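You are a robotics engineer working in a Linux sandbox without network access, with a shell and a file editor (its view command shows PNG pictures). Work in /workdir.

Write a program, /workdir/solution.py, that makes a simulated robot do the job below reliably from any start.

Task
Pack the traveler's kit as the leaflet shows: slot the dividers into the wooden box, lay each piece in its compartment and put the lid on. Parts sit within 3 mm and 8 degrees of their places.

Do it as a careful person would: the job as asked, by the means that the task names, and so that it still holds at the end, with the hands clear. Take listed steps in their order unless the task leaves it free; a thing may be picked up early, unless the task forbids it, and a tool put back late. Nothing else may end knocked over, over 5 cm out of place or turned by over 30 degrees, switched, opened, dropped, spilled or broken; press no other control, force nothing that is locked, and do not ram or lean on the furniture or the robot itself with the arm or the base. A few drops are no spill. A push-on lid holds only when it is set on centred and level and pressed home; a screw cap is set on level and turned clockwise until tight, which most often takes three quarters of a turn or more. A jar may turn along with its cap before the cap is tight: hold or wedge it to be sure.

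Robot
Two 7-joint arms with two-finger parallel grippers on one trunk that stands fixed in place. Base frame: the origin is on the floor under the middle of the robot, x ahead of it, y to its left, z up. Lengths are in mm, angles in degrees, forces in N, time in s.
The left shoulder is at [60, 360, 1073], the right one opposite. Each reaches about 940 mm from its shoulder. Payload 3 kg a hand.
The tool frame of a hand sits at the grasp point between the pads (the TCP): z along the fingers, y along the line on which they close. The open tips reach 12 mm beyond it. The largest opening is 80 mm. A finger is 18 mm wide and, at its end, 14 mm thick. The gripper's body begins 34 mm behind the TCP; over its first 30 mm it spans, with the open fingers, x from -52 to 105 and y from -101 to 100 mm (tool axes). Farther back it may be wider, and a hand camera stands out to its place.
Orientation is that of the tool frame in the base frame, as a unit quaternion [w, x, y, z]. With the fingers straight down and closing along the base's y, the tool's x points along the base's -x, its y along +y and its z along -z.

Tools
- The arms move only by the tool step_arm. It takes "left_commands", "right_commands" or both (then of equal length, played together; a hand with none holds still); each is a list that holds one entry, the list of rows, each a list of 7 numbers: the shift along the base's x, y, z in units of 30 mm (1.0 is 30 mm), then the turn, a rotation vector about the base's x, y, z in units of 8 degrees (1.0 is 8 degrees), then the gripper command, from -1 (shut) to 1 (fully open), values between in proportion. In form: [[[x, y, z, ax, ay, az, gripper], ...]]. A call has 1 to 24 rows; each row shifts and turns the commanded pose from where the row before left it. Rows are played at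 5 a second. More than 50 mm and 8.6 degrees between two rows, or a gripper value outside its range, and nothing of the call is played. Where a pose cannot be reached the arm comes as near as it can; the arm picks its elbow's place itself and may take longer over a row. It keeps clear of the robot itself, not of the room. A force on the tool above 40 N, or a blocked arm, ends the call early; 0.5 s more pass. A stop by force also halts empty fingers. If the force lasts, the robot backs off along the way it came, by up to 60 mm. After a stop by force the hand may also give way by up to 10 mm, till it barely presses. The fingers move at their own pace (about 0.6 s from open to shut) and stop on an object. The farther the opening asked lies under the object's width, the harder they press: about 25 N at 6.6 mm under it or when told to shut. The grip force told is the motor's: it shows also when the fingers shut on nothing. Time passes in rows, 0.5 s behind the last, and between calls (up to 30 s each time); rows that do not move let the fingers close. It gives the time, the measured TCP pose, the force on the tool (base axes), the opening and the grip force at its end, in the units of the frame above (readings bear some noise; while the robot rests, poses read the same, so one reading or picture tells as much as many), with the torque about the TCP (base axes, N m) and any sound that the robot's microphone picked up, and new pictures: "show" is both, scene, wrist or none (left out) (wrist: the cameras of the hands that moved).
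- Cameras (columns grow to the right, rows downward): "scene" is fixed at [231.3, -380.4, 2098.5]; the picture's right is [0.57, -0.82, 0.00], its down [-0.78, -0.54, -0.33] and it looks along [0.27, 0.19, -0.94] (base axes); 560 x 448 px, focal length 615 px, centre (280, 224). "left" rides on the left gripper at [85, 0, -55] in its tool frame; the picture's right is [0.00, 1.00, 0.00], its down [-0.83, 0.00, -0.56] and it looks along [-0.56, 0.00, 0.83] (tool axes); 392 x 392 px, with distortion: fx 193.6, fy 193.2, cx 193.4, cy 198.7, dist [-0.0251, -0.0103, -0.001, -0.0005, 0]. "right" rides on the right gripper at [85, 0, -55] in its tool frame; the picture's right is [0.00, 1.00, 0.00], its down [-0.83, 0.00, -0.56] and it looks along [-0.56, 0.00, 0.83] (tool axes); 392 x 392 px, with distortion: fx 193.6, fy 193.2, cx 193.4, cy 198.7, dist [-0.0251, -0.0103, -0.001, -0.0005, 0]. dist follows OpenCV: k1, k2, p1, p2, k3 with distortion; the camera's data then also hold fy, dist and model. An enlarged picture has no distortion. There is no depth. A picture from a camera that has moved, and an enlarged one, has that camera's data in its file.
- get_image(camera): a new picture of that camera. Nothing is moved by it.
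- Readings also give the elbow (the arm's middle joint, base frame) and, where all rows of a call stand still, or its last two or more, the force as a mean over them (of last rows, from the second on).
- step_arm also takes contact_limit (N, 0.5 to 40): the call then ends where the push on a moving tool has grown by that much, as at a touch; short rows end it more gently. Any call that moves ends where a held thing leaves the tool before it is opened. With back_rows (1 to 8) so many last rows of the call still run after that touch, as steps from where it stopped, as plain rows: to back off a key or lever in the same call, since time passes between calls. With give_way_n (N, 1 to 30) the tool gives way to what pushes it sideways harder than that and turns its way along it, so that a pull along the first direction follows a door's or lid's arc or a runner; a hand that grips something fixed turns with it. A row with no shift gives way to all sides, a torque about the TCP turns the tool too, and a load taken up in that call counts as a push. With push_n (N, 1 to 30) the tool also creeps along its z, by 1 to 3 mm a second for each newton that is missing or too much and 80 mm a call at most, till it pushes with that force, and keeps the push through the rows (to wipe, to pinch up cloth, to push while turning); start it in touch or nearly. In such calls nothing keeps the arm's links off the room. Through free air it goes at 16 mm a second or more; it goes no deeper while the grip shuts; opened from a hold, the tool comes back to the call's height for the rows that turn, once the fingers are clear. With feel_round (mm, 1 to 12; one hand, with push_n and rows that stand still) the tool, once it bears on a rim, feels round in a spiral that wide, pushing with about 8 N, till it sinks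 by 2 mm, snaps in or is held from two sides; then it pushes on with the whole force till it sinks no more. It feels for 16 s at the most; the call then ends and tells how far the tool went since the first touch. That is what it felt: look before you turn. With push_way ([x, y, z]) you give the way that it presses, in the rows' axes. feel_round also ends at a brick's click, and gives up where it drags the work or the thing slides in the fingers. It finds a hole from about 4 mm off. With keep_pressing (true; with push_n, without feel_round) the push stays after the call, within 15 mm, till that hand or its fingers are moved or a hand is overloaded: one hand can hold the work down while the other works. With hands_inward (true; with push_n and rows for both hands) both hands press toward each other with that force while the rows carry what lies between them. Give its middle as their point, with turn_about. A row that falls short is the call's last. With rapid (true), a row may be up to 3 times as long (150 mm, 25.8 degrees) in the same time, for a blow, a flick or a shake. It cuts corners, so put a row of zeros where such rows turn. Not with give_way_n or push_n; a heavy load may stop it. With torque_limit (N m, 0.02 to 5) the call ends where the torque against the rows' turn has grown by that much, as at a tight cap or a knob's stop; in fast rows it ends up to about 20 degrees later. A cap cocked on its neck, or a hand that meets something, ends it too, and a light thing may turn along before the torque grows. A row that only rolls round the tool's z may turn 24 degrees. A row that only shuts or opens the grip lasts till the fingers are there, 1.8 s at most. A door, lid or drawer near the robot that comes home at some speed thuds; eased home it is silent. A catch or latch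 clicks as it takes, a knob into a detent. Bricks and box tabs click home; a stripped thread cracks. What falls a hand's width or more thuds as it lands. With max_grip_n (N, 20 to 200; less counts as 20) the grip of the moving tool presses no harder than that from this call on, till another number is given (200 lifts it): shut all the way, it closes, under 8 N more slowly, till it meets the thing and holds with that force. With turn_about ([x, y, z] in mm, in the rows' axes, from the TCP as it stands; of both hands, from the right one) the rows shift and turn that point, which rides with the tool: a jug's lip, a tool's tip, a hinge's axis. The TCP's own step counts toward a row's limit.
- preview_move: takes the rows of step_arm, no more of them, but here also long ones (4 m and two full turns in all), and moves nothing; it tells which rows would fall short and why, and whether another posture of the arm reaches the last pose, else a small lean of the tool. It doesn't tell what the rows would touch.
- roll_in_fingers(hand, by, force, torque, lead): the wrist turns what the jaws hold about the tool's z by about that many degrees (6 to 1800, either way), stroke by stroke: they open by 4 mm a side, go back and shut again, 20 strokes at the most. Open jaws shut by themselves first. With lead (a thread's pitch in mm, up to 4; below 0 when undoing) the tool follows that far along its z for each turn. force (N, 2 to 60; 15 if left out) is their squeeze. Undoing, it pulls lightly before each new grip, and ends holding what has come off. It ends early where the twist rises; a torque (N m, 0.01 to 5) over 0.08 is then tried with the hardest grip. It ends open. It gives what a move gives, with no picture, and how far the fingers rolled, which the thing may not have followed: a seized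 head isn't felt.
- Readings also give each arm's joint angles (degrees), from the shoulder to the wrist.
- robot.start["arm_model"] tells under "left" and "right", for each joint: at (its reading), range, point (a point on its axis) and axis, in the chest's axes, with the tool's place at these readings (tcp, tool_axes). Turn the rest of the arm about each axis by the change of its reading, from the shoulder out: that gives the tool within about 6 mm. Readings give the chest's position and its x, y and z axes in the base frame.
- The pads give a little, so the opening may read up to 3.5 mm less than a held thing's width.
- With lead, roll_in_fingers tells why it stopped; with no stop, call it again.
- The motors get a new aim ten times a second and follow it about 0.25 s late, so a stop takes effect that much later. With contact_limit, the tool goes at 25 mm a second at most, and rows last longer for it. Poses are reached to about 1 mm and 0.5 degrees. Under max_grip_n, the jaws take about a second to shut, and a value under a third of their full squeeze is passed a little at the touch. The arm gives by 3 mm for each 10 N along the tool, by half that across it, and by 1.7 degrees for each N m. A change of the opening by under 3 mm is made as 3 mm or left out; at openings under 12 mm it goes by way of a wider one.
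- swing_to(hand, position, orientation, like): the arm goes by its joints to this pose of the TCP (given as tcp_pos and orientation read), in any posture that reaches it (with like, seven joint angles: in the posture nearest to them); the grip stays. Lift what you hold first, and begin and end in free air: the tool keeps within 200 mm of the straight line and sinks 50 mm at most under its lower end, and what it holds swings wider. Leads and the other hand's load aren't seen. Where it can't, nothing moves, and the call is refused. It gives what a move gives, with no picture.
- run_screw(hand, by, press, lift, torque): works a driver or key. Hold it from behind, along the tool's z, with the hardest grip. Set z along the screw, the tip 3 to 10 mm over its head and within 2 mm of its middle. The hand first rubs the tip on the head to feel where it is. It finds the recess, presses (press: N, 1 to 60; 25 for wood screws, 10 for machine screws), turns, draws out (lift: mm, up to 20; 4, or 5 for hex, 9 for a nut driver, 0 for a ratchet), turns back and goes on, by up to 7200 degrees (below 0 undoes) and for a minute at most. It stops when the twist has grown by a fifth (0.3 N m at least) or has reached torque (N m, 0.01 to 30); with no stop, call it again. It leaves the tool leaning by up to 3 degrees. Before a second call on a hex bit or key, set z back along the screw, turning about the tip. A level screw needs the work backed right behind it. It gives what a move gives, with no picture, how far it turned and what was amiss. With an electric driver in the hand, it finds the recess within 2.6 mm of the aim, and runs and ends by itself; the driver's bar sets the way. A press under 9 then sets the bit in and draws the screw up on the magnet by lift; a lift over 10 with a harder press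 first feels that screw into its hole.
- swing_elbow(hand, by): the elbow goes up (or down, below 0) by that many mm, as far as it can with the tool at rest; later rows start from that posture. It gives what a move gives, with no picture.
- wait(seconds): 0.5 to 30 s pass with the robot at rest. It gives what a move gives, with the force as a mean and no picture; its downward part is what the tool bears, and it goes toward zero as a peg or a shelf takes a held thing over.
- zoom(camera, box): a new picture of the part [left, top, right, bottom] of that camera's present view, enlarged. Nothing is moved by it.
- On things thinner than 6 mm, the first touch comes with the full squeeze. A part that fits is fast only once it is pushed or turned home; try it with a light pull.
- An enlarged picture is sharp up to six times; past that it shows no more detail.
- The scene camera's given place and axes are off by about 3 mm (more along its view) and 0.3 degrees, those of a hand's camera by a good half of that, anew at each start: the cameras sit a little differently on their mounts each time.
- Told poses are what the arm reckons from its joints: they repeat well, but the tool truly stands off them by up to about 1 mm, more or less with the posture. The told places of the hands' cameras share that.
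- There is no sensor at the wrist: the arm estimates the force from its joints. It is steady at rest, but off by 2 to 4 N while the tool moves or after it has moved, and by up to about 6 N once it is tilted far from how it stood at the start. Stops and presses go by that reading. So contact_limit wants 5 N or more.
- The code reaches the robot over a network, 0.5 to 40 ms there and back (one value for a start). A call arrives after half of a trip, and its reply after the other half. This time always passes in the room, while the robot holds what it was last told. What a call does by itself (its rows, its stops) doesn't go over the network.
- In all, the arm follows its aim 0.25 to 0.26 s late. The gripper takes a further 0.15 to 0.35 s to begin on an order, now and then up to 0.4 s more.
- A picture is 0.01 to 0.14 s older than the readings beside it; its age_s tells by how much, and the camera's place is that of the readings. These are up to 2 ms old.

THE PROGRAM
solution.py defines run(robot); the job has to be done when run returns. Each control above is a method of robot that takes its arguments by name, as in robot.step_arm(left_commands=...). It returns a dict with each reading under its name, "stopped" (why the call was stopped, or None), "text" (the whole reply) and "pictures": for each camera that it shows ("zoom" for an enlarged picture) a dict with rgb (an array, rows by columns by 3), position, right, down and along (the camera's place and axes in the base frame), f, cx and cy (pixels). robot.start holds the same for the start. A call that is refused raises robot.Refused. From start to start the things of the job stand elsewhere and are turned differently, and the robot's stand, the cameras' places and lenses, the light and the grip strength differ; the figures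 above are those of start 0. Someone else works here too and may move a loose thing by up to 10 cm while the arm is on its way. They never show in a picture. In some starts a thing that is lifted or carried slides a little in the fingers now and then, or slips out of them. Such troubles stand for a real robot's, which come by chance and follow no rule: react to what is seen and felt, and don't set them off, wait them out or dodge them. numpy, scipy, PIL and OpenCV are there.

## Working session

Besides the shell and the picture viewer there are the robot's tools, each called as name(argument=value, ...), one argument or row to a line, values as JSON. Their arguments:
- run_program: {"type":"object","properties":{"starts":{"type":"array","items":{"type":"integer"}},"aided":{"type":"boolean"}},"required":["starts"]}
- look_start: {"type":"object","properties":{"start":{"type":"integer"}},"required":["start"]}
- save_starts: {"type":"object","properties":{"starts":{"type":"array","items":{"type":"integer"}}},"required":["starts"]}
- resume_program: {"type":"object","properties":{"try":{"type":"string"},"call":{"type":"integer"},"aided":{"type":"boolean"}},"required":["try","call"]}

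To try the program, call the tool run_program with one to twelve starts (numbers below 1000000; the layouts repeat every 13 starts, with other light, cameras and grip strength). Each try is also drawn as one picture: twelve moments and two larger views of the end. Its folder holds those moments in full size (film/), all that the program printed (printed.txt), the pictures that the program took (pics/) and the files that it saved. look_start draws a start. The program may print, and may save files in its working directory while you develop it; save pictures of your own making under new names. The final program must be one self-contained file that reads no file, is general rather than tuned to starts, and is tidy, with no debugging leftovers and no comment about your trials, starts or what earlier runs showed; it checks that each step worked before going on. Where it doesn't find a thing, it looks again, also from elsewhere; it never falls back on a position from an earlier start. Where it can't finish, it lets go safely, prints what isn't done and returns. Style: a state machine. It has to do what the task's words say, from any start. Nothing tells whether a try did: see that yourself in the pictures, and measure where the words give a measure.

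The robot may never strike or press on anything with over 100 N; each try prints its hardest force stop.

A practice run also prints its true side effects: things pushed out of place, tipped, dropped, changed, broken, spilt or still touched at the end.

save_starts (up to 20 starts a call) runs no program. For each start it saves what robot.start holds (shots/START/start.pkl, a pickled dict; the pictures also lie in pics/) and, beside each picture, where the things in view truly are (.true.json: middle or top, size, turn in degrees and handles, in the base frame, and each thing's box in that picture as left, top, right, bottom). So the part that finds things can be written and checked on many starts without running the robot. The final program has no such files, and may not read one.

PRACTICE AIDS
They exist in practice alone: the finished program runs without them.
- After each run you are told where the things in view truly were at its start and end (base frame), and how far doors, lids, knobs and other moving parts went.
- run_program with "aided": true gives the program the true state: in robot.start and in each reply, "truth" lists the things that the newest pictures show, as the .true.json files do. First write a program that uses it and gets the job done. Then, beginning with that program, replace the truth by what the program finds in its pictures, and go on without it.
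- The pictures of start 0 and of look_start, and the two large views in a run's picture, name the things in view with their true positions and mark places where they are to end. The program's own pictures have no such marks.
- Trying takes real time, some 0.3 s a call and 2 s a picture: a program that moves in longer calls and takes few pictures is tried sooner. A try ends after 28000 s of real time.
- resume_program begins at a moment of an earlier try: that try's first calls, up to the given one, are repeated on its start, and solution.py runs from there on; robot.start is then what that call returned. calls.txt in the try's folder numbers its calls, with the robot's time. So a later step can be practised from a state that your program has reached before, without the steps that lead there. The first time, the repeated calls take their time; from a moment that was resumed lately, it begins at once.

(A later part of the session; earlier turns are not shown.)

```bash
cd /workdir; wc -l dev/p*.py; cat dev/p5.py
```

```text
   90 dev/p0.py
  160 dev/p1.py
  350 dev/p2.py
  435 dev/p3.py
  169 dev/p4.py
  609 dev/p5.py
 1813 total


# ---------------------------------------------------------------------------------- the job

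PARK = {"left": (430, 430, 1050), "right": (480, -340, 1020)}
OUTLOOKS = [[(568, 37, 1085, 38), (673, -161, 1085, 18), (705, -382, 1085, -2)],
            [(560, 110, 1050, 25), (690, -40, 1050, 0), (720, -230, 1050, 10), (690, -380, 1050, -25)]]
SEARCH_ORDER = ["lid", "divider rest", "pink tickets", "stamp box", "teal tape", "red tape", "tree tin",
                "manila tags", "key rest", "bee tin"]
REST_SLOTS, REST_FLOOR, KEY_BED = (34, 0, -34), 4, 11
UNDER_RIM = 30.0
SEEN = 0.45
MOST_SETBACKS, MOST_ATTEMPTS = 25, 16


def sideways(name, off):
    """How far a divider's worse end lies beside its slot."""
    return abs(off[1, 3]) + abs(off[1, 0]) * KINDS[name].size[0] / 2


def seated(name, held):
    """A thing's pose in the tool frame once the pads have centred and squared it."""
    held = held.copy()
    if not KINDS[name].round and name != "lid":
        held = held @ frame(yaw=-wrap(np.degrees(np.arctan2(held[1, 0], held[1, 1])), 90))
    held[1, 3] = 0
    return held


class Packer:
    """The job as a state machine: each state is a method that returns the next one."""

    def __init__(self, robot):
        self.left, self.right = Arm(robot, "left"), Arm(robot, "right")
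        self.arms = {"left": self.left, "right": self.right}
        self.arm = self.left
        self.world = None
        self.todo, self.unchecked = list(PLACES), []
        self.arranged, self.box_goal, self.to_clear = False, None, []
        self.name = self.move = self.deliver = None  # the thing at hand, its move and the state that ends this
        self.held = self.first_sight = self.taken_at = None
        self.setbacks, self.attempts, self.corrections = 0, Counter(), Counter()

    # ---- moving and looking

    def travel(self, goal, step=40.0):
        wall = self.world.borders["right"][1, 3] - WALL_GAP if self.world else -550.0
        self.arm.travel(goal, wall, step)

    def park(self):
        self.travel(upright(*PARK[self.arm.hand], 0))

    def use(self, hand):
        if self.arm is not self.arms[hand]:
            self.park()
            self.arm = self.arms[hand]

    def vantage(self, point, height, beyond=45.0):
        """An upright pose within reach and clear of the wall from which the camera sees the point from above."""
        shoulder, yaw = SHOULDERS[self.arm.hand], bearing(self.arm.hand, point)
        far = np.linalg.norm(point[:2] - shoulder[:2])
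        radius = min(far + beyond, 770)
        x, y, _ = shoulder + radius * heading(yaw)
        y = max(y, self.world.borders["right"][1, 3] + 110)
        return upright(x, y, TABLE + max(height, 1.4 * (far - radius + 85) - 55), yaw)

    def screens(self, name):
        """The box and the dividers, which may hide part of that thing."""
        return [(pose, KINDS[other].blocks) for other, pose in self.world.poses.items()
                if other != name and (other == "box" or other in DIVIDERS)]

    def glance(self):
        """The camera's whole view, less what the hand holds."""
        return self.masked(self.arm.look())

    def masked(self, view):
        if self.held is not None:
            view.screens.append((self.arm.pose @ self.held, KINDS[self.name].blocks))
        return view

    def packed(self):
        return [name for name in PLACES if name not in self.todo]

    def set_box(self, pose):
        self.world.poses["box"] = shifted(pose, (TABLE - pose[2, 3]) * UP)
        self.world.poses.update({name: self.world.place(name) for name in self.packed()})

    def check_box(self, views, shift=6.0, turn=3.0):
        """Measures the box anew; returns its pose as the camera sees it."""
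        fittings = [name for name in self.packed() if name in DIVIDERS]
        pose, quality = fit(views, "box", self.world.poses["box"], shift, turn, 2, fittings=fittings)
        if quality < 0.55:
            raise Setback("the box is not where it was")
        self.set_box(pose)
        return pose

    def box_stands(self):
        """Whether the box still stands on the table, about where it did."""
        try:
            self.check_box([self.glance()])
        except Setback:
            return False
        return True

    def calibrate_on(self, name, pose):
        """Finds how the camera sits on its mount; returns the pictures and the thing's pose."""
        spot = self.vantage(pose[:3, 3], 150, beyond=0)
        views = []
        for turn in (-50, 40, 130):
            self.travel(upright(*spot[:2, 3], TABLE + 150, bearing(self.arm.hand, spot[:3, 3]) + turn))
            views.append(self.arm.look(corners_of(name, pose), 0.05))
        rough = [fit([view], name, pose, 14, 4, 6)[0] for view in views]
        pose = frame((*np.median([p[:2, 3] for p in rough], axis=0), pose[2, 3]), yaw_of(rough[1]))
        pose, mount, quality = calibrate(views, name, pose)
        if quality < 0.6:
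            raise Setback(f"the {self.arm.hand} camera could not be checked on the {name}")
        self.arm.mount[:], self.arm.calibrated = mount, True
        return views, pose

    def find_borders(self, views):
        wood, white = colour_map(views, "wood", TABLE), colour_map(views, "white", TABLE)
        return {"near": border(wood, grid(span(500, 640, 2), [-150]), 180, span(-250, 250, 10))[0],
                "right": border(wood, grid([720], span(-700, -440, 2)), -90, span(-130, 130, 5))[0],
                "far": border(white, grid(span(880, 1020, 2), span(-260, -60, 20)), 0, span(-170, 170, 5))[0]}

    def find_box(self, views, before):
        """The box's pose, the right way round; before is where it last stood, if that is known."""
        fittings = [name for name in self.packed() if name in DIVIDERS]
        box, _ = search(views, KINDS["box"], self.world.inset > 0)
        box, quality = fit(views, "box", box, 14, 6, 4, fittings=fittings if before is None else ())
        if quality < SEEN:
            raise Setback("the box was not found")
        box = shifted(box, (TABLE - box[2, 3]) * UP)
        if before is not None:
            return box @ frame(yaw=180 * (abs(wrap(yaw_of(box) - yaw_of(before))) > 90))
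        close, box = self.calibrate_on("box", box)
        return box @ frame(yaw=180 * (end_sign(close, "box", box) < 0))

    def find_dividers(self, views, rest, names):
        """Which of these dividers stand in which slot of their rest."""
        best = (0, {})
        for turned in (rest, rest @ frame(yaw=90)):
            fits = {(name, slot): fit(views, name, turned @ frame((0, slot, REST_FLOOR)), 7, 3)
                    for name in names for slot in REST_SLOTS}
            for slots in itertools.permutations(REST_SLOTS, len(names)):
                chosen = {name: fits[name, slot] for name, slot in zip(names, slots)}
                best = max(best, (sum(quality for _, quality in chosen.values()), chosen), key=lambda b: b[0])
        return {name: pose for name, (pose, quality) in best[1].items() if quality > 0.3}

    def find_things(self, views, wanted):
        poses = self.world.poses
        allowed = np.uint8(self.world.inset > 0)
        paint(allowed, footprint("box", poses["box"], 8), 0)
        for name in SEARCH_ORDER:
            if name in wanted or "rest" in name:
                pose, match = search(views, KINDS[name], allowed > 0)
                if match > 0.35:
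                    poses[name] = fit(views, name, pose, 6, 6 if KINDS[name].turn else 0)[0]
                    paint(allowed, footprint(name, poses[name], 10), 0)
        dividers = [name for name in DIVIDERS if name in wanted]
        if dividers and "divider rest" in poses:
            poses.update(self.find_dividers(views, poses["divider rest"], dividers))
        if "key" in wanted and "key rest" in poses:
            poses["key"] = shifted(poses["key rest"], KEY_BED * UP)

    def inspect(self, name):
        """Looks closely at a thing where it was last seen."""
        pose, small = self.world.poses[name], KINDS[name].size[0] < 100
        self.travel(self.vantage(pose[:3, 3], 140 if small else 170))
        view = self.arm.look(corners_of(name, pose), 0.3 if small else 0.1)
        pose, quality = identify([view], name, pose, 7, self.screens(name))
        if quality < SEEN:
            raise Setback(f"the {name} is not where it was")
        self.world.poses[name] = pose

    def sight_held(self, guess, points=None):
        """The held thing's pose in the tool frame as the camera sees it, in a picture of all of it or of some points."""
        arm, name = self.arm, self.name
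        view = arm.look(corners_of(name, arm.pose @ guess) if points is None else apply(arm.pose @ guess, points), 0.2)
        seen, quality = fit_held([view], name, arm.pose, guess)
        if quality < SEEN - 0.1:
            raise Setback(f"the {name} is not seen in the fingers")
        return seen

    def follow_piece(self):
        """Takes note if the held piece has slid. Its depth is seen with a steady error, so only a change counts."""
        slip = self.sight_held(self.first_sight) @ inverse(self.first_sight)
        if np.linalg.norm(slip[:3, 3]) > 1.5 or abs(rotation_vector(slip[:3, :3])[1]) > 3:
            self.held = seated(self.name, slip @ self.held)

    def follow_divider(self):
        """Finds the held divider's end right under the camera. Takes note where it is; returns how far it has sunk."""
        length, _, height = KINDS[self.name].size
        end = np.array([np.sign(self.held[0, 0]) * length / 2, 0, height])
        for window in (16, 7):
            seen = self.sight_held(self.held, end + grid([-window, window], [0], [0]))
            slip = apply(seen, end) - apply(self.held, end)
            self.held = shifted(self.held, slip * [1, 0, 0])
        return slip[2]

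    def line_up(self):
        """Brings the held divider over its slots. False if it hangs so low that it keeps pushing the box along."""
        for _ in range(2):
            self.check_box([self.glance()], 9)
            place = self.place_of_held()
            off = inverse(place) @ self.arm.pose @ self.held
            self.held = self.held @ frame((-off[0, 3], 0, 0))  # lengthwise the walls have centred it
            if sideways(self.name, off) < 2.5:
                return True
            self.arm.move(self.tool_for(place, UNDER_RIM))
        return False

    def measure_packed(self, name, place):
        """How a thing in the box lies relative to its place, or None if it is not there."""
        screens = self.screens(name)
        view = self.arm.look(corners_of(name, place), 0.25)
        if "tin" in name or name == "key":
            pose, quality = identify([view], name, place, 6, screens)
        else:
            shift = (0, 6) if name in DIVIDERS else 6
            pose, quality = fit([view], name, place, shift, 0 if "tape" in name else 8, screens=screens)
        if name in PIECES and quality < 0.75:
            view = self.arm.look(corners_of(name, place), 0.6)
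            nearby = paint(np.zeros(SHAPE, np.uint8), apply(place, at_height(oblong(36, 36), 0)), 1)
            guesses = [place, search([view], KINDS[name], nearby > 0, place[2, 3])[0]]
            tries = [(pose, quality), *(identify([view], name, guess, 12, screens) for guess in guesses)]
            pose, quality = max(tries, key=lambda found: found[1])
        return inverse(place) @ pose if quality > SEEN - 0.1 else None

    def tool_for(self, place, height=0.0, turn=0.0):
        """The tool's pose with the held thing so high over its place, and turned."""
        return place @ frame((0, 0, height), turn) @ inverse(self.held)

    def place_of_held(self):
        """The held thing's place, the way round that was planned."""
        places = [self.world.place(self.name) @ frame(yaw=yaw) for yaw in own_turns(self.name)]
        return min(places, key=lambda place: abs(wrap(yaw_of(place) - yaw_of(self.move.leave @ self.held))))

    def let_go(self, opening):
        self.arm.grip(opening, 3)
        self.held = None

    def set_down(self):
        """Returns the held thing to where it was taken."""
        arm = self.arm
        for aside in (0, 1.2, -1.2):
            spot = self.taken_at @ frame((0, aside, 0))
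            self.travel(shifted(spot, 20 * UP), 25)
            if arm.touch(spot, 8) < 4:
                break
        self.let_go(self.move.opening)

    def done_with(self, name):
        """Counts a thing as packed but not yet checked; before the lid goes on, all pieces are checked again."""
        self.todo.remove(name)
        self.unchecked.insert(0, name)
        if self.todo == ["lid"]:
            self.unchecked += [other for other in PIECES[::-1] if other not in (name, "teal tape")]
        self.set_box(self.world.poses["box"])

    def not_done(self, name):
        self.unchecked = []
        self.todo = [other for other in PLACES if other in self.todo or other == name]

    # ---- states

    def begin(self):
        self.use("right")
        return self.survey

    def survey(self):
        """Finds the table's borders and all things that are not yet packed."""
        if self.held is None:
            self.use("right")
            self.arm.opening = 80
        wanted = [name for name in self.todo if self.held is None or name != self.name]
        before = self.world.poses.get("box") if self.world else None
        views = []
        for outlooks in OUTLOOKS:
            for outlook in outlooks:
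                self.travel(upright(*outlook))
                views.append(self.masked(self.arm.zoom(78, 0, 230)))
            borders = self.world.borders if self.world else self.find_borders(views)
            self.world = World({} if before is None else {"box": before}, borders)
            before = self.find_box(views, before)
            self.set_box(before)
            self.find_things(views, wanted)
            missing = [name for name in wanted if name not in self.world.poses]
            if not missing:
                break
        else:
            raise Setback(f"the {missing[0]} was not found")
        if "long divider" in wanted:
            self.inspect("long divider")
        self.arranged = False
        if self.held is None:
            return self.choose
        within_reach = np.isfinite(strain(self.arm.hand, self.tool_for(self.place_of_held())))
        return self.deliver if within_reach and self.attempts[self.name] % 4 else self.put_back

    def choose(self):
        """Picks the next step and the thing for it."""
        if self.unchecked:
            return self.verify
        if not self.todo:
            return self.finish
        if not self.arranged:
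            self.arranged, self.box_goal, self.to_clear = True, None, []
            if not self.world.serves(self.todo):
                plan = self.world.box_goal(self.todo) or self.world.box_goal(self.todo[:1])
                self.box_goal, self.to_clear = plan or (None, [])
        if self.box_goal is not None and not self.to_clear:
            return self.slide_box
        clearing = bool(self.to_clear)
        self.name = self.to_clear.pop(0) if clearing else self.todo[0]
        self.attempts[self.name] += 1
        if self.attempts[self.name] > MOST_ATTEMPTS:
            return self.finish
        if self.name != "lid":
            self.inspect(self.name)
        return self.plan_clearing if clearing else self.plan_packing

    def plan_packing(self):
        """Finds a way to take the thing straight to its place."""
        name = self.name
        self.move = self.world.packing(name)
        if not self.move:
            return self.plan_clearing
        self.use(self.move.hand)
        if not self.arm.calibrated:
            self.world.poses[name] = self.calibrate_on(name, self.world.poses[name])[1]
            return self.plan_packing
        self.deliver = self.fit_lid if name == "lid" else self.level if name in DIVIDERS else self.lay
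        return self.fetch

    def plan_clearing(self):
        """Finds a way to get a piece to a better spot, or names another that has to go first."""
        name, world = self.name, self.world
        if name in PIECES and not inside(world.poses["box"], world.poses[name]):
            self.move, self.deliver = world.staging(name, self.box_goal), self.stage
            if self.move:
                return self.fetch
            self.move = world.pulling(name)
            if self.move:
                self.arranged = self.box_goal is None
                return self.drag
        blocker = world.blocker(name)
        if not blocker:
            raise Setback(f"no way to the {name} was found")
        self.to_clear[:0] = [blocker, name] if self.box_goal is not None else [blocker]
        return self.choose

    def slide_box(self):
        """Pulls the box by a wall to where all its places can be reached."""
        self.use("right")
        arm = self.arm
        self.travel(self.vantage(self.world.poses["box"][:3, 3], 170, 0))
        self.check_box([self.glance()])
        move = self.world.sliding(self.box_goal)
        if not move:
            raise Setback("no way to the box was found")
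        arm.opening = move.opening
        self.travel(aloft(move.take))
        self.check_box([self.glance()], 8)
        if arm.touch(move.take, 8) > 2.5 or not 3 < arm.grip(0) < 8:
            raise Setback("the fingers did not get the box's wall")
        arm.move(move.leave, 6, 1.5)
        arm.grip(move.opening)
        self.set_box(self.box_goal)
        self.box_goal = None
        self.travel(self.vantage(self.world.poses["box"][:3, 3], 170, 0))
        self.check_box([self.glance()], 15, 8)
        return self.choose

    def hover(self):
        """Goes over the thing at hand and sees once more that it is there; returns its pose and the tool's for it."""
        arm, name, move = self.arm, self.name, self.move
        pose = self.world.poses[name]
        arm.opening = max(move.opening, 40)
        self.travel(aloft(shifted(move.take, 35 * UP)))
        view = arm.look(corners_of(name, pose), 0.25)
        shift, turn = (0, 5) if name in DIVIDERS else 5, 4 if KINDS[name].turn else 0
        seen, quality = fit([view], name, pose, shift, turn, screens=self.screens(name))
        if quality < SEEN:
            raise Setback(f"the {name} is not where it was")
        arm.opening = move.opening
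        take = seen @ inverse(pose) @ move.take
        arm.move(shifted(take, 18 * UP), 20)
        return seen, take

    def fetch(self):
        """Grasps the thing at hand and lifts it."""
        arm, name = self.arm, self.name
        seen, take = self.hover()
        if arm.touch(take, 10) > 2.5:
            raise Setback(f"the fingers met something on their way down to the {name}")
        if arm.grip(0) < 1:
            raise Setback(f"the fingers found no {name}")
        held = seated(name, inverse(arm.pose) @ seen)
        if self.deliver == self.lay:
            self.first_sight = self.sight_held(held)
        self.held, self.taken_at = held, arm.pose
        del self.world.poses[name]
        arm.rise(15, 5)
        if name in DIVIDERS and inside(self.world.poses["box"], seen) and not self.box_stands():
            arm.touch(self.taken_at, 10)
            self.let_go(16)
            raise Setback(f"the {name} is wedged in the box")
        return self.deliver

    def drag(self):
        """Presses the fingertips on a piece and draws it along."""
        arm, name, move = self.arm, self.name, self.move
        pose = self.world.poses[name]
        arm.opening = move.opening
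        self.travel(shifted(move.take, 12 * UP))
        if not 1.5 < arm.touch(shifted(move.take, -12 * UP), 5, 3) < 16.5:
            raise Setback(f"the fingertips did not meet the {name}")
        arm.press(move.leave @ inverse(move.take) @ shifted(move.take, (arm.aim[2, 3] - move.take[2, 3]) * UP), 8)
        arm.rise(12, 6)
        self.world.poses[name] = move.leave @ inverse(move.take) @ pose
        return self.choose

    def stage(self):
        """Sets the held piece down where it can be taken better."""
        arm, leave = self.arm, self.move.leave
        self.travel(shifted(leave, 15 * UP), 25)
        arm.touch(shifted(leave, 0.5 * UP), 6)
        pose = arm.pose @ self.held
        self.world.poses[self.name] = frame((*pose[:2, 3], TABLE), yaw_of(pose))
        self.let_go(self.move.opening)
        return self.choose

    def level(self):
        """Stands the held divider on a wall of the box: that squares it in the fingers and tells how low it hangs."""
        self.attempts[self.name] += 1
        if self.attempts[self.name] > MOST_ATTEMPTS:
            return self.finish
        place, box = self.place_of_held(), self.world.poses["box"]
        spots = grid([0], [-70.5, 70.5], [RIM]) if self.name == "long divider" else grid([-115.5, 115.5], [0], [RIM])
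        wall = min((shifted(place, spot - place[:3, 3]) for spot in apply(box, spots)),
                   key=lambda wall: strain("right", self.tool_for(wall)) + reach_to(wall) / 1000)
        self.travel(self.tool_for(wall, 28), 25)
        hang = self.arm.touch(self.tool_for(wall, -12), 12) - 12
        if not -8 < hang < 10:
            raise Setback(f"the {self.name} did not meet the box's wall")
        self.held = self.held @ frame((0, 0, -hang))
        return self.slot

    def slot(self):
        """Brings the held divider in askew, straightens it under the rim and lowers it into its slots."""
        arm, name = self.arm, self.name
        skew = (20 if name == "long divider" else 26) * np.sign(winding(arm.hand, self.move.leave))
        self.travel(self.tool_for(self.place_of_held(), 62, skew) @ frame((-22, 0, 0)), 25)
        if self.follow_divider() > 1.5:
            return self.level
        self.check_box([self.glance()])
        place = self.place_of_held()
        arm.move(self.tool_for(place, 46, skew), 10, 4)
        if arm.touch(self.tool_for(place, UNDER_RIM, skew), 6) > 2:
            return self.level
        turns = skew * np.linspace(1, 0, 13) ** 1.5
        arm.follow([self.tool_for(place, UNDER_RIM, turn) for turn in turns])
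        for aside in (0, 1.2, -1.2):
            if not self.line_up():
                break
            place = self.place_of_held() @ frame((0, aside, 0))
            arm.move(self.tool_for(place, 26))
            short = arm.touch(self.tool_for(place, -5), 9, 3) - 5
            if short > 3:
                arm.move(self.tool_for(place, UNDER_RIM), 5)
                if self.box_stands():
                    continue
                short = arm.touch(self.tool_for(place, -8), 20, 3) - 8  # it is stuck, and the box came up with it
            self.let_go(16)
            self.world.poses[name] = place
            if short < 3:
                self.done_with(name)
            return self.choose
        arm.follow([self.tool_for(self.place_of_held(), UNDER_RIM, turn) for turn in turns[::-1]])
        return self.level

    def lay(self):
        """Lowers the held piece into its compartment as far as the fingers fit, and lets it go."""
        arm, name = self.arm, self.name
        self.travel(aloft(self.tool_for(self.place_of_held())), 25)
        self.follow_piece()
        self.check_box([self.glance()])
        pose, place = arm.pose @ self.held, self.place_of_held()
        middle = apply(pose, (0, 0, KINDS[name].size[2] / 2))
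        turn = wrap(yaw_of(place) - yaw_of(pose))
        release = frame(place[:3, 3], turn) @ frame(-middle) @ arm.pose
        release[:3, :3] = upright(0, 0, 0, twist_of(release))[:3, :3]
        release[2, 3] = place[2, 3] + KINDS[name].size[2] - HOLDS[name][0] + TIP + HOLDS[name][1]
        arm.move(shifted(release, (TABLE + RIM + TIP + 16 - release[2, 3]) * UP), 10)
        arm.touch(release, 6)
        self.let_go(KINDS[name].size[1] + 1.5 if name != "key" else 14)
        self.done_with(name)
        arm.rise(25, 10)
        return self.choose

    def verify(self):
        """Measures how a packed thing lies, and has it set right if it is off."""
        name = self.name = self.unchecked[0]
        self.travel(aloft(self.arm.aim))
        self.arm.opening = 80
        self.travel(self.vantage(self.world.place(name)[:3, 3], 140 if name in PIECES else 170))
        off = self.measure_packed(name, self.check_box([self.glance()]) @ PLACES[name])
        if off is None:
            self.not_done(name)
            raise Setback(f"the {name} is not in its compartment")
        if name in DIVIDERS:
            error = sideways(name, off) / 4
        else:
            error = max(np.linalg.norm(off[:2, 3]) / 3, abs(yaw_of(off)) / 8 * ("tape" not in name))
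        place, retake = self.world.place(name), name in DIVIDERS or name in LIES_ON
        self.world.poses[name], self.move = place @ off, None
        if error > (0.6 if name in PIECES and self.corrections[name] < 3 else 1):
            self.corrections[name] += 1
            if self.corrections[name] > MOST_ATTEMPTS / 2:
                return self.finish
            goal = place @ frame(yaw=yaw_of(off) * ("tape" in name))
            self.move = self.world.packing(name) if retake else self.world.without("key").dragging(name, [goal])
        if self.move and retake:
            self.not_done(name)
        elif self.move:
            return self.drag
        elif error > 1:
            raise Setback(f"the {name} can't be reached in its compartment")
        else:
            self.unchecked.pop(0)
        return self.choose

    def fit_lid(self):
        """Lowers the lid onto the box till it is felt to be home."""
        arm = self.arm
        back = unit((SHOULDERS[arm.hand] - self.world.place("lid")[:3, 3]) * [1, 1, 0])
        for _ in range(3):
            self.travel(shifted(self.tool_for(self.place_of_held(), 35), 110 * back), 20)
            self.held = self.sight_held(self.held)
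            self.check_box([self.glance()])
            place = self.place_of_held()
            arm.move(self.tool_for(place, 16), 15)
            arm.move(self.tool_for(place, 11), 15)
            if arm.touch(self.tool_for(place, -4), 9, 3) - 4 < 2:
                self.world.poses["lid"] = place
                self.let_go(self.move.opening)
                return self.verify_lid
            arm.move(self.tool_for(place, 20), 5)
        raise Setback("the lid did not go home")

    def verify_lid(self):
        """Sees whether the lid lies level on the box; if not, it is taken up again."""
        arm, place = self.arm, self.world.poses["lid"]
        arm.rise(30, 10)
        arm.opening = 80
        self.travel(self.vantage(place[:3, 3], 190, 0))
        pose, quality = fit([arm.look(corners_of("lid", place), 0.1)], "lid", place, 6, 3, 7, 3)
        off = inverse(place) @ pose
        if quality < SEEN:
            raise Setback("the lid is not on the box")
        self.world.poses["lid"] = pose
        if off[2, 3] < 3 and lean_of(off) < 1.5:
            self.todo.remove("lid")
        return self.choose

    def put_back(self):
        self.set_down()
        return self.survey

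    def recover(self):
        """Gets clear after a setback, and finds out whether the fingers still hold their thing."""
        arm, name = self.arm, self.name
        self.setbacks += 1
        if self.setbacks > MOST_SETBACKS:
            return self.finish if self.setbacks < MOST_SETBACKS + 3 else None
        if self.held is not None and arm.grip(0, 3) < 1:
            fell_at = apply(inverse(self.world.place(name)) @ arm.pose, self.held[:3, 3])
            self.held = None
            if name != "lid" and np.linalg.norm(fell_at[:2]) < 25:
                self.done_with(name)
                return self.choose
        if self.held is None:
            arm.grip(max(arm.width + 8, arm.opening) if arm.opening < 1 else arm.opening)
        arm.move(aloft(arm.aim), 10)
        if self.held is None:
            return self.survey
        self.attempts[name] += 1
        return self.survey if name in DIVIDERS else self.put_back

    def finish(self):
        """Frees the hand and takes it out of the way."""
        if self.held is not None:
            self.set_down()
        self.park()
        return None


def run(robot):
    packer = Packer(robot)
    state = packer.begin
    while state:
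        try:
            state = state()
        except (Setback, robot.Refused) as setback:
            print(f"Setback: {setback}.")
            state = packer.recover
    if packer.todo or packer.unchecked:
        print("Not done:", ", ".join(packer.unchecked + packer.todo))
```

```bash
cd /workdir; cat dev/p4.py; cat dev/p1.py
```

```text
# ----------------------------------------------------------------------------------- an arm

CAMERA_AXES = np.array([[0, 1, 0], [-0.8264, 0, -0.5632], [-0.5632, 0, 0.8264]])
PICTURE = 392
ELBOW_LEAN = {"left": 0.0, "right": -8.0}
CARRY = TABLE + RIM + 24
TURN_STEP = 7.5
OUT_OF_REACH = "out of reach"


class Setback(Exception):
    """A step did not work; the job may still go on after a new look."""


class Arm:
    """One arm with its gripper and its camera."""

    def __init__(self, robot, hand):
        self.robot, self.hand = robot, hand
        self.lens = robot.start["pictures"][hand]
        self.mount, self.calibrated = np.eye(4), False
        self.read(robot.start)
        self.aim, self.opening, self.aim_known = self.pose, 80.0, True

    def read(self, reply):
        w, x, y, z = reply[f"{self.hand}_orientation"]
        self.pose = frame(reply[f"{self.hand}_tcp_pos"])
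        self.pose[:3, :3] = Rotation.from_quat([x, y, z, w]).as_matrix()
        self.width = reply[f"{self.hand}_width"]
        self.force = np.array(reply[f"{self.hand}_ft_force"])
        self.joints = reply[f"{self.hand}_joint angles"]

    def heed(self, reply):
        """Takes in the reply to a move, and returns why the move ended early, if it did."""
        self.read(reply)
        reason = reply["stopped"] or (OUT_OF_REACH if OUT_OF_REACH in reply["text"] else None)
        if reason:
            self.aim, self.aim_known = self.pose, False
        return reason

    def play(self, poses, **options):
        """Leads the tool through the poses, and returns why it was stopped, if it was."""
        poses = [self.aim, *poses]
        rows = [[*(b[:3, 3] - a[:3, 3]) / 30, *rotation_vector(b[:3, :3] @ a[:3, :3].T) / 8, self.opening / 40 - 1]
                for a, b in zip(poses, poses[1:])]
        for first in range(0, len(rows), 24):
            commands = {f"{self.hand}_commands": [np.round(rows[first:first + 24], 5).tolist()]}
            stopped = self.heed(self.robot.step_arm(**commands, **options))
            if stopped:
                return stopped
        self.aim = poses[-1]
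        return None

    def path(self, goal, step, turn):
        """Poses on the straight way to the goal that keep the last joint within its range."""
        start, hand = self.aim, self.hand
        twist = bearing(hand, goal[:3, 3]) - winding(hand, goal) - bearing(hand, start[:3, 3]) + winding(hand, start)
        first, last = swing_of(start), swing_of(goal)
        turned_back = rotation_matrix(-twist * UP) @ last
        carried = np.linalg.norm(turned_back - first) < np.linalg.norm(last - first) / 2  # keeps a load level
        lean = (turned_back if carried else last) - first
        way = goal[:3, 3] - start[:3, 3]
        count = int(np.ceil(1.25 * max(np.linalg.norm(way) / step, np.hypot(twist, np.linalg.norm(lean)) / turn, 0.1)))
        shares = np.linspace(0, 1, count + 1)[1:]
        poses = []
        for share in shares - 0.25 * np.sin(2 * np.pi * shares) / (2 * np.pi):
            pose = upright(*start[:3, 3] + share * way, twist_of(start) + share * twist)
            swing = rotation_matrix(carried * share * twist * UP) @ (first + share * lean)
            pose[:3, :3] = rotation_matrix(swing) @ pose[:3, :3]
            poses.append(pose)
        return poses

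    def follow(self, poses):
        stopped = self.play(poses)
        miss = inverse(poses[-1]) @ self.pose
        if stopped == OUT_OF_REACH and np.linalg.norm([*miss[:3, 3], *rotation_vector(miss[:3, :3])]) < 3:
            return
        if stopped:
            raise Setback(f"the {self.hand} arm was stopped: {stopped}")

    def move(self, goal, step=40.0, turn=TURN_STEP):
        """A straight move through free air."""
        self.follow(self.path(goal, step, turn))
        if not self.aim_known:
            self.aim_known = True
            miss = self.pose[:3, 3] - self.aim[:3, 3]
            twist = rotation_vector(self.pose[:3, :3] @ self.aim[:3, :3].T)
            self.aim = shifted(self.aim, miss - miss.clip(-0.4, 0.4))
            self.aim[:3, :3] = rotation_matrix(twist - twist.clip(-0.3, 0.3)) @ self.aim[:3, :3]

    def touch(self, goal, force=8.0, step=4.0):
        """A slow straight move that ends where it meets something; returns how far short of the goal."""
        way = unit(goal[:3, 3] - self.aim[:3, 3])
        for _ in range(2):  # the force is only an estimate, so a touch counts once it is felt again
            if not self.play(self.path(goal, step, 2.0), contact_limit=force):
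                break
            self.aim = shifted(goal, way * ((self.pose[:3, 3] - goal[:3, 3]) @ way))
        return float((goal[:3, 3] - self.pose[:3, 3]) @ way)

    def press(self, goal, force):
        """Presses down with that force, and keeps it up on the way to the goal."""
        poses = [self.aim] * 5 + self.path(goal, 4.0, 3.0) + [goal] * 2
        self.play(poses, push_n=force, push_way=[0, 0, -1])
        self.aim, self.aim_known = self.pose, False

    def rise(self, by, step=20.0):
        self.move(shifted(self.aim, by * UP), step)

    def grip(self, opening, rows=1):
        self.opening = min(opening, 80.0)
        self.play([self.aim] * rows)
        return self.width

    def tuck_elbow(self):
        """Turning the tool swings the elbow out sideways; this brings it back, leaning a little off the wall."""
        change = ELBOW_LEAN[self.hand] - self.joints[2]
        if abs(change) > 9:
            x, y, z, w = Rotation.from_matrix(self.aim[:3, :3]).as_quat()
            like = self.joints + change * np.array([-0.8, 0, 1, 0, -0.8, 0, 0.4])
            try:
                stopped = self.heed(self.robot.swing_to(hand=self.hand, position=self.aim[:3, 3].tolist(),
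                                                        orientation=[w, x, y, z], like=like.tolist()))
            except self.robot.Refused:
                return
            if stopped:
                raise Setback(f"the {self.hand} arm was stopped: {stopped}")

    def travel(self, goal, wall, step=40.0):
        """Goes up clear of everything, across and down to the goal; turns only well away from wall and leaflet."""
        start = self.aim
        level = max(aloft(start)[2, 3], aloft(goal)[2, 3], min(start[2, 3], goal[2, 3]))
        stops = [shifted(pose, max(level - pose[2, 3], 0) * UP) for pose in (start, goal)]
        if np.linalg.norm(rotation_vector(goal[:3, :3] @ start[:3, :3].T)) > 12:
            inner = [eased(pose, EASY_LEAN if self.hand == "right" else 90) for pose in stops]
            for pose in inner:
                pose[:2, 3] = min(pose[0, 3], 810), max(pose[1, 3], wall + 200)
            stops[1:1] = inner
        for stop in stops:
            if not np.allclose(stop, self.aim, atol=1e-3):
                poses = self.path(stop, step, TURN_STEP)
                for leg in np.array_split(poses, len(poses) // 14 + 1):
                    self.move(leg[-1], step)
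                    self.tuck_elbow()
        if not np.allclose(goal, self.aim, atol=1e-3):
            self.move(goal, step)

    def look(self, points=None, margin=0.15):
        """A picture enlarged so that the points just fit in, or the whole view."""
        low, side = np.zeros(2), PICTURE
        if points is not None:
            local = (apply(inverse(self.pose), points) - CAMERA_PLACE) @ CAMERA_AXES.T
            pixels = self.lens["f"] * local[:, :2] / np.maximum(local[:, 2:], 1) + [self.lens["cx"], self.lens["cy"]]
            pixels = pixels.clip(0, PICTURE)
            side = int(np.clip(np.ptp(pixels, axis=0).max() * (1 + 2 * margin), PICTURE / 6, PICTURE))
            low = ((pixels.min(0) + pixels.max(0) - side) / 2).clip(0, PICTURE - side)
        return self.zoom(*low, side)

    def zoom(self, left, top, side):
        box = [int(left), int(top), int(left) + side, int(top) + side]
        picture = self.robot.zoom(camera=self.hand, box=box)["pictures"]["zoom"]
        return View(picture, self.pose, self.width, self.mount)


def aloft(tool):
    """The pose raised, if need be, till the hand and what it may hold pass over the box."""
    lowest = min(apply(tool, hand_points(40))[:, 2].min() - 5, lowest_tip(tool) - 12)
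    return shifted(tool, max(CARRY - lowest, 0) * UP)


# ------------------------------------------------------------------------------- the things

def rim(outline, z, step, side=1, face=1):
    """Edge points round an outline, as rows of point, tangent and the normals of the two faces there.

    side is 1 for an outer wall and -1 for an inner one; face is 1 for a top edge and -1 for a foot.
    """
    legs = np.roll(outline, -1, axis=0) - outline
    ends = np.concatenate([[0], np.cumsum(np.linalg.norm(legs, axis=1))])
    if len(outline) == 4:
        way = np.concatenate([np.linspace(a, b, 2 * max(int((b - a) / step), 4) + 1)[1::2]
                              for a, b in zip(ends, ends[1:])])
    else:
        way = np.arange(step / 2, ends[-1], step)
    leg = np.searchsorted(ends, way) - 1
    tangents = unit(legs[leg])
    points = outline[leg] + tangents * (way - ends[leg])[:, None]
    return np.hstack([at_height(points, z), at_height(tangents, 0),
                      at_height(side * tangents[:, ::-1] * [1, -1], 0), at_height(0 * points, face)])


def prism(outline, height, step):
    """The edges of a body that stands on this outline."""
    edges = [rim(outline, height, step), rim(outline, 0, 2 * step, face=-1)]
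    if len(outline) == 4:
        edges += [[[x, y, z, *UP, np.sign(x), 0, 0, 0, np.sign(y), 0]]
                  for x, y in outline for z in np.linspace(2, height - 2, 6)]
    return np.vstack(edges)


def block(length, width, top, x=0.0, y=0.0, bottom=0.0):
    return x, y, length, width, bottom, top


@dataclass
class Kind:
    """What a thing looks like.

    patches: (outline, colour, weight) in the plane at the height face; each is painted over those before.
    turn: the turn after which the patches repeat, 0 for a round thing.
    marks: lines of points across a detail that tells one end from the other.
    """
    size: tuple
    edges: np.ndarray
    face: float
    patches: list
    turn: float = 180.0
    round: bool = False
    blocks: list = None
    marks: list = ()

    def __post_init__(self):
        self.blocks = self.blocks or [block(*self.size)]

    def outline(self, margin=0.0):
        length, width = self.size[0] + 2 * margin, self.size[1] + 2 * margin
        return disc(length) if self.round else oblong(length, width)


def flat_piece(size, colour, edges=(), patches=(), marks=()):
    outline = oblong(*size[:2])
    return Kind(size, np.vstack([prism(outline, size[2], 1.5), *edges]), size[2],
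                [(oblong(size[0] + 18, size[1] + 18), colour, -1), (outline, colour, 1), *patches], marks=marks)


def tape(colour):
    edges = np.vstack([prism(disc(35.2), 15, 1.2), rim(disc(25), 15, 1.2, side=-1)])
    patches = [(disc(52), colour, -1), (disc(35), colour, 1.2), (disc(22), colour, -0.4)]
    return Kind((35, 35, 15), edges, 15, patches, turn=0, round=True)


SEAL = np.interp(np.arange(360), np.arange(0, 360, 6), [  # a wax seal's radius, degree by degree
    174, 174, 173, 170, 168, 166, 165, 164, 164, 164, 164, 164, 163, 162, 161, 161, 161, 162, 163, 166,
    168, 170, 171, 171, 169, 167, 163, 160, 157, 155, 156, 162, 170, 177, 179, 174, 169, 166, 164, 164,
    164, 164, 165, 166, 167, 168, 167, 167, 165, 163, 160, 158, 157, 157, 158, 161, 164, 168, 171, 173], period=360) / 10


def tin(colour):
    seal = heading(np.arange(0, 360, 6))[:, :2] * SEAL[::6, None]
    edges = np.vstack([prism(disc(39.7), 12.5, 1.5), rim(seal, 13.7, 0.8)])
    return Kind((40, 40, 16), edges, 14, [(disc(50), colour, -1.3), (disc(32), colour, 1)], turn=0, round=True)


def divider(length, notches=()):
    patches = [(oblong(length + 14, 20), "wood", -1), (oblong(length, 5), "wood", 1)]
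    return Kind((length, 3, 22), prism(oblong(length, 3), 22, 1.5), 22, patches,
                marks=[grid(span(x - 5, x + 5, 0.4), [0], [22]) for x in notches])


def key():
    bow = disc(1) * [15.4, 18] + [30.1, 0]
    hole = disc(1)[::-1] * [9.2, 12.2] + [30.1, 0]
    shaft, bit = rim(oblong(49, 3.9, -13.4), 2.2, 1.2), rim(oblong(6.8, 5.8, -31.1, -4.9), 4, 1)
    edges = np.vstack([shaft[shaft[:, 6] < 0.5], bit[bit[:, 7] < 0.5], rim(bow, 2.2, 1), rim(hole, 2.2, 1)])
    patches = [(oblong(92, 30), "wood", -1), (oblong(76, 5), "wood", 1), (bow, "wood", 1), (hole, "wood", -1)]
    return Kind((76, 18, 4.5), edges, 2.2, patches, turn=360,
                blocks=[block(76, 5, 4.5), block(16, 19, 4, 30.1), block(8, 7, 4.5, -31, -5)])


FLOOR, RIB_TOP, RIM, LIP = 5.0, 26.0, 40.0, 6.0
CROSS_SLOTS = (-45.0, 24.0)
WALLS = [block(237, 6, RIM, 0, 70.5), block(237, 6, RIM, 0, -70.5),
         block(6, 147, RIM, 115.5), block(6, 147, RIM, -115.5)]
RIBS = [block(12, 5, RIB_TOP, x, y) for x in CROSS_SLOTS for y in (-65, 65)]
RIBS += [block(5, 12, RIB_TOP, x) for x in (-110, 110)]
KNOB, KNOB_TOP = 22.0, 32.0

KINDS = {
    "box": Kind((237, 147, RIM),
                np.vstack([rim(oblong(237, 147), RIM, 4), rim(oblong(225, 135), RIM, 4, side=-1),
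                           rim(oblong(225, 135), FLOOR, 7, side=-1, face=-1)]),
                20, [(oblong(275, 185), "red", -1), (oblong(222, 132), "red", 1.4)],
                blocks=[*WALLS, *RIBS, block(237, 147, FLOOR)],
                marks=[grid(span(x - 8, x + 8, 0.5), [y], [RIB_TOP]) for x in CROSS_SLOTS for y in (-64.5, 64.5)]),
    "lid": Kind((237, 147, 11), np.vstack([rim(oblong(237, 147), 11, 4), rim(oblong(214, 124), 11, 4)]),
                11, [(oblong(262, 172), "wood", -0.5), (oblong(237, 147), "wood", 1), (oblong(214, 124), "wood", -0.5),
                     (oblong(214, 124), "white", 0.5)],
                blocks=[block(237, 147, 11), block(KNOB, KNOB, KNOB_TOP)]),
    "divider rest": Kind((110, 100, 12),
                         np.vstack([rim(oblong(110, 100), 4, 3), rim(oblong(12, 100, -40), 12, 3),
                                    rim(oblong(12, 100, 40), 12, 3)]),
                         8, [(oblong(140, 130), "wood", -1), (oblong(110, 100), "wood", 1.2)],
                         blocks=[block(110, 100, 4), block(12, 100, 12, -40), block(12, 100, 12, 40)]),
    "key rest": Kind((70, 32, 11),
                     np.vstack([rim(oblong(70, 32), 3, 2), rim(oblong(8, 31, -27), 11, 2), rim(oblong(8, 31, 27), 11, 2)]),
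                     7, [(oblong(92, 52), "wood", -1), (oblong(70, 32), "wood", 1)],
                     blocks=[block(70, 32, 3), block(8, 32, 11, -27), block(8, 32, 11, 27)]),
    "long divider": divider(224, CROSS_SLOTS),
    "first short divider": divider(134),
    "second short divider": divider(134),
    "bee tin": tin("wood"),
    "tree tin": tin("green"),
    "teal tape": tape("teal"),
    "stamp box": flat_piece((46, 33, 15.7), "blue", [rim(oblong(19.1, 25.1, x), 16, 2) for x in (-10.6, 10.6)],
                            [(oblong(39, 24), "blue", -0.3)]),
    "pink tickets": flat_piece((63.6, 31.6, 16), "pink", marks=[grid([x], span(-8, 8, 0.4), [16]) for x in (-24, -23)]),
    "manila tags": flat_piece((70, 35, 14.7), "yellow", marks=[grid([-27], span(-7, 7, 0.4), [15])]),
    "red tape": tape("red"),
    "key": key(),
}

PLACES = {  # in the box's frame, in the leaflet's order
    "long divider": frame((0, 0, FLOOR)),
    "first short divider": frame((CROSS_SLOTS[0], 0, FLOOR), 90),
    "second short divider": frame((CROSS_SLOTS[1], 0, FLOOR), 90),
    "bee tin": frame((-79.5, 34.5, FLOOR)),
    "tree tin": frame((-79.5, -34.5, FLOOR)),
    "teal tape": frame((-10.5, 34.5, FLOOR)),
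    "stamp box": frame((-10.5, -34.5, FLOOR)),
    "pink tickets": frame((69, 34.5, FLOOR)),
    "manila tags": frame((69, -34.5, FLOOR)),
    "red tape": frame((-10.5, 34.5, FLOOR + 15)),
    "key": frame((69.5, -34.5, FLOOR + 14.7)),
    "lid": frame((0, 0, RIM - LIP)),
}
DIVIDERS = list(PLACES)[:3]
PIECES = list(PLACES)[3:-1]
LIES_ON = {"red tape": "teal tape", "key": "manila tags"}
```

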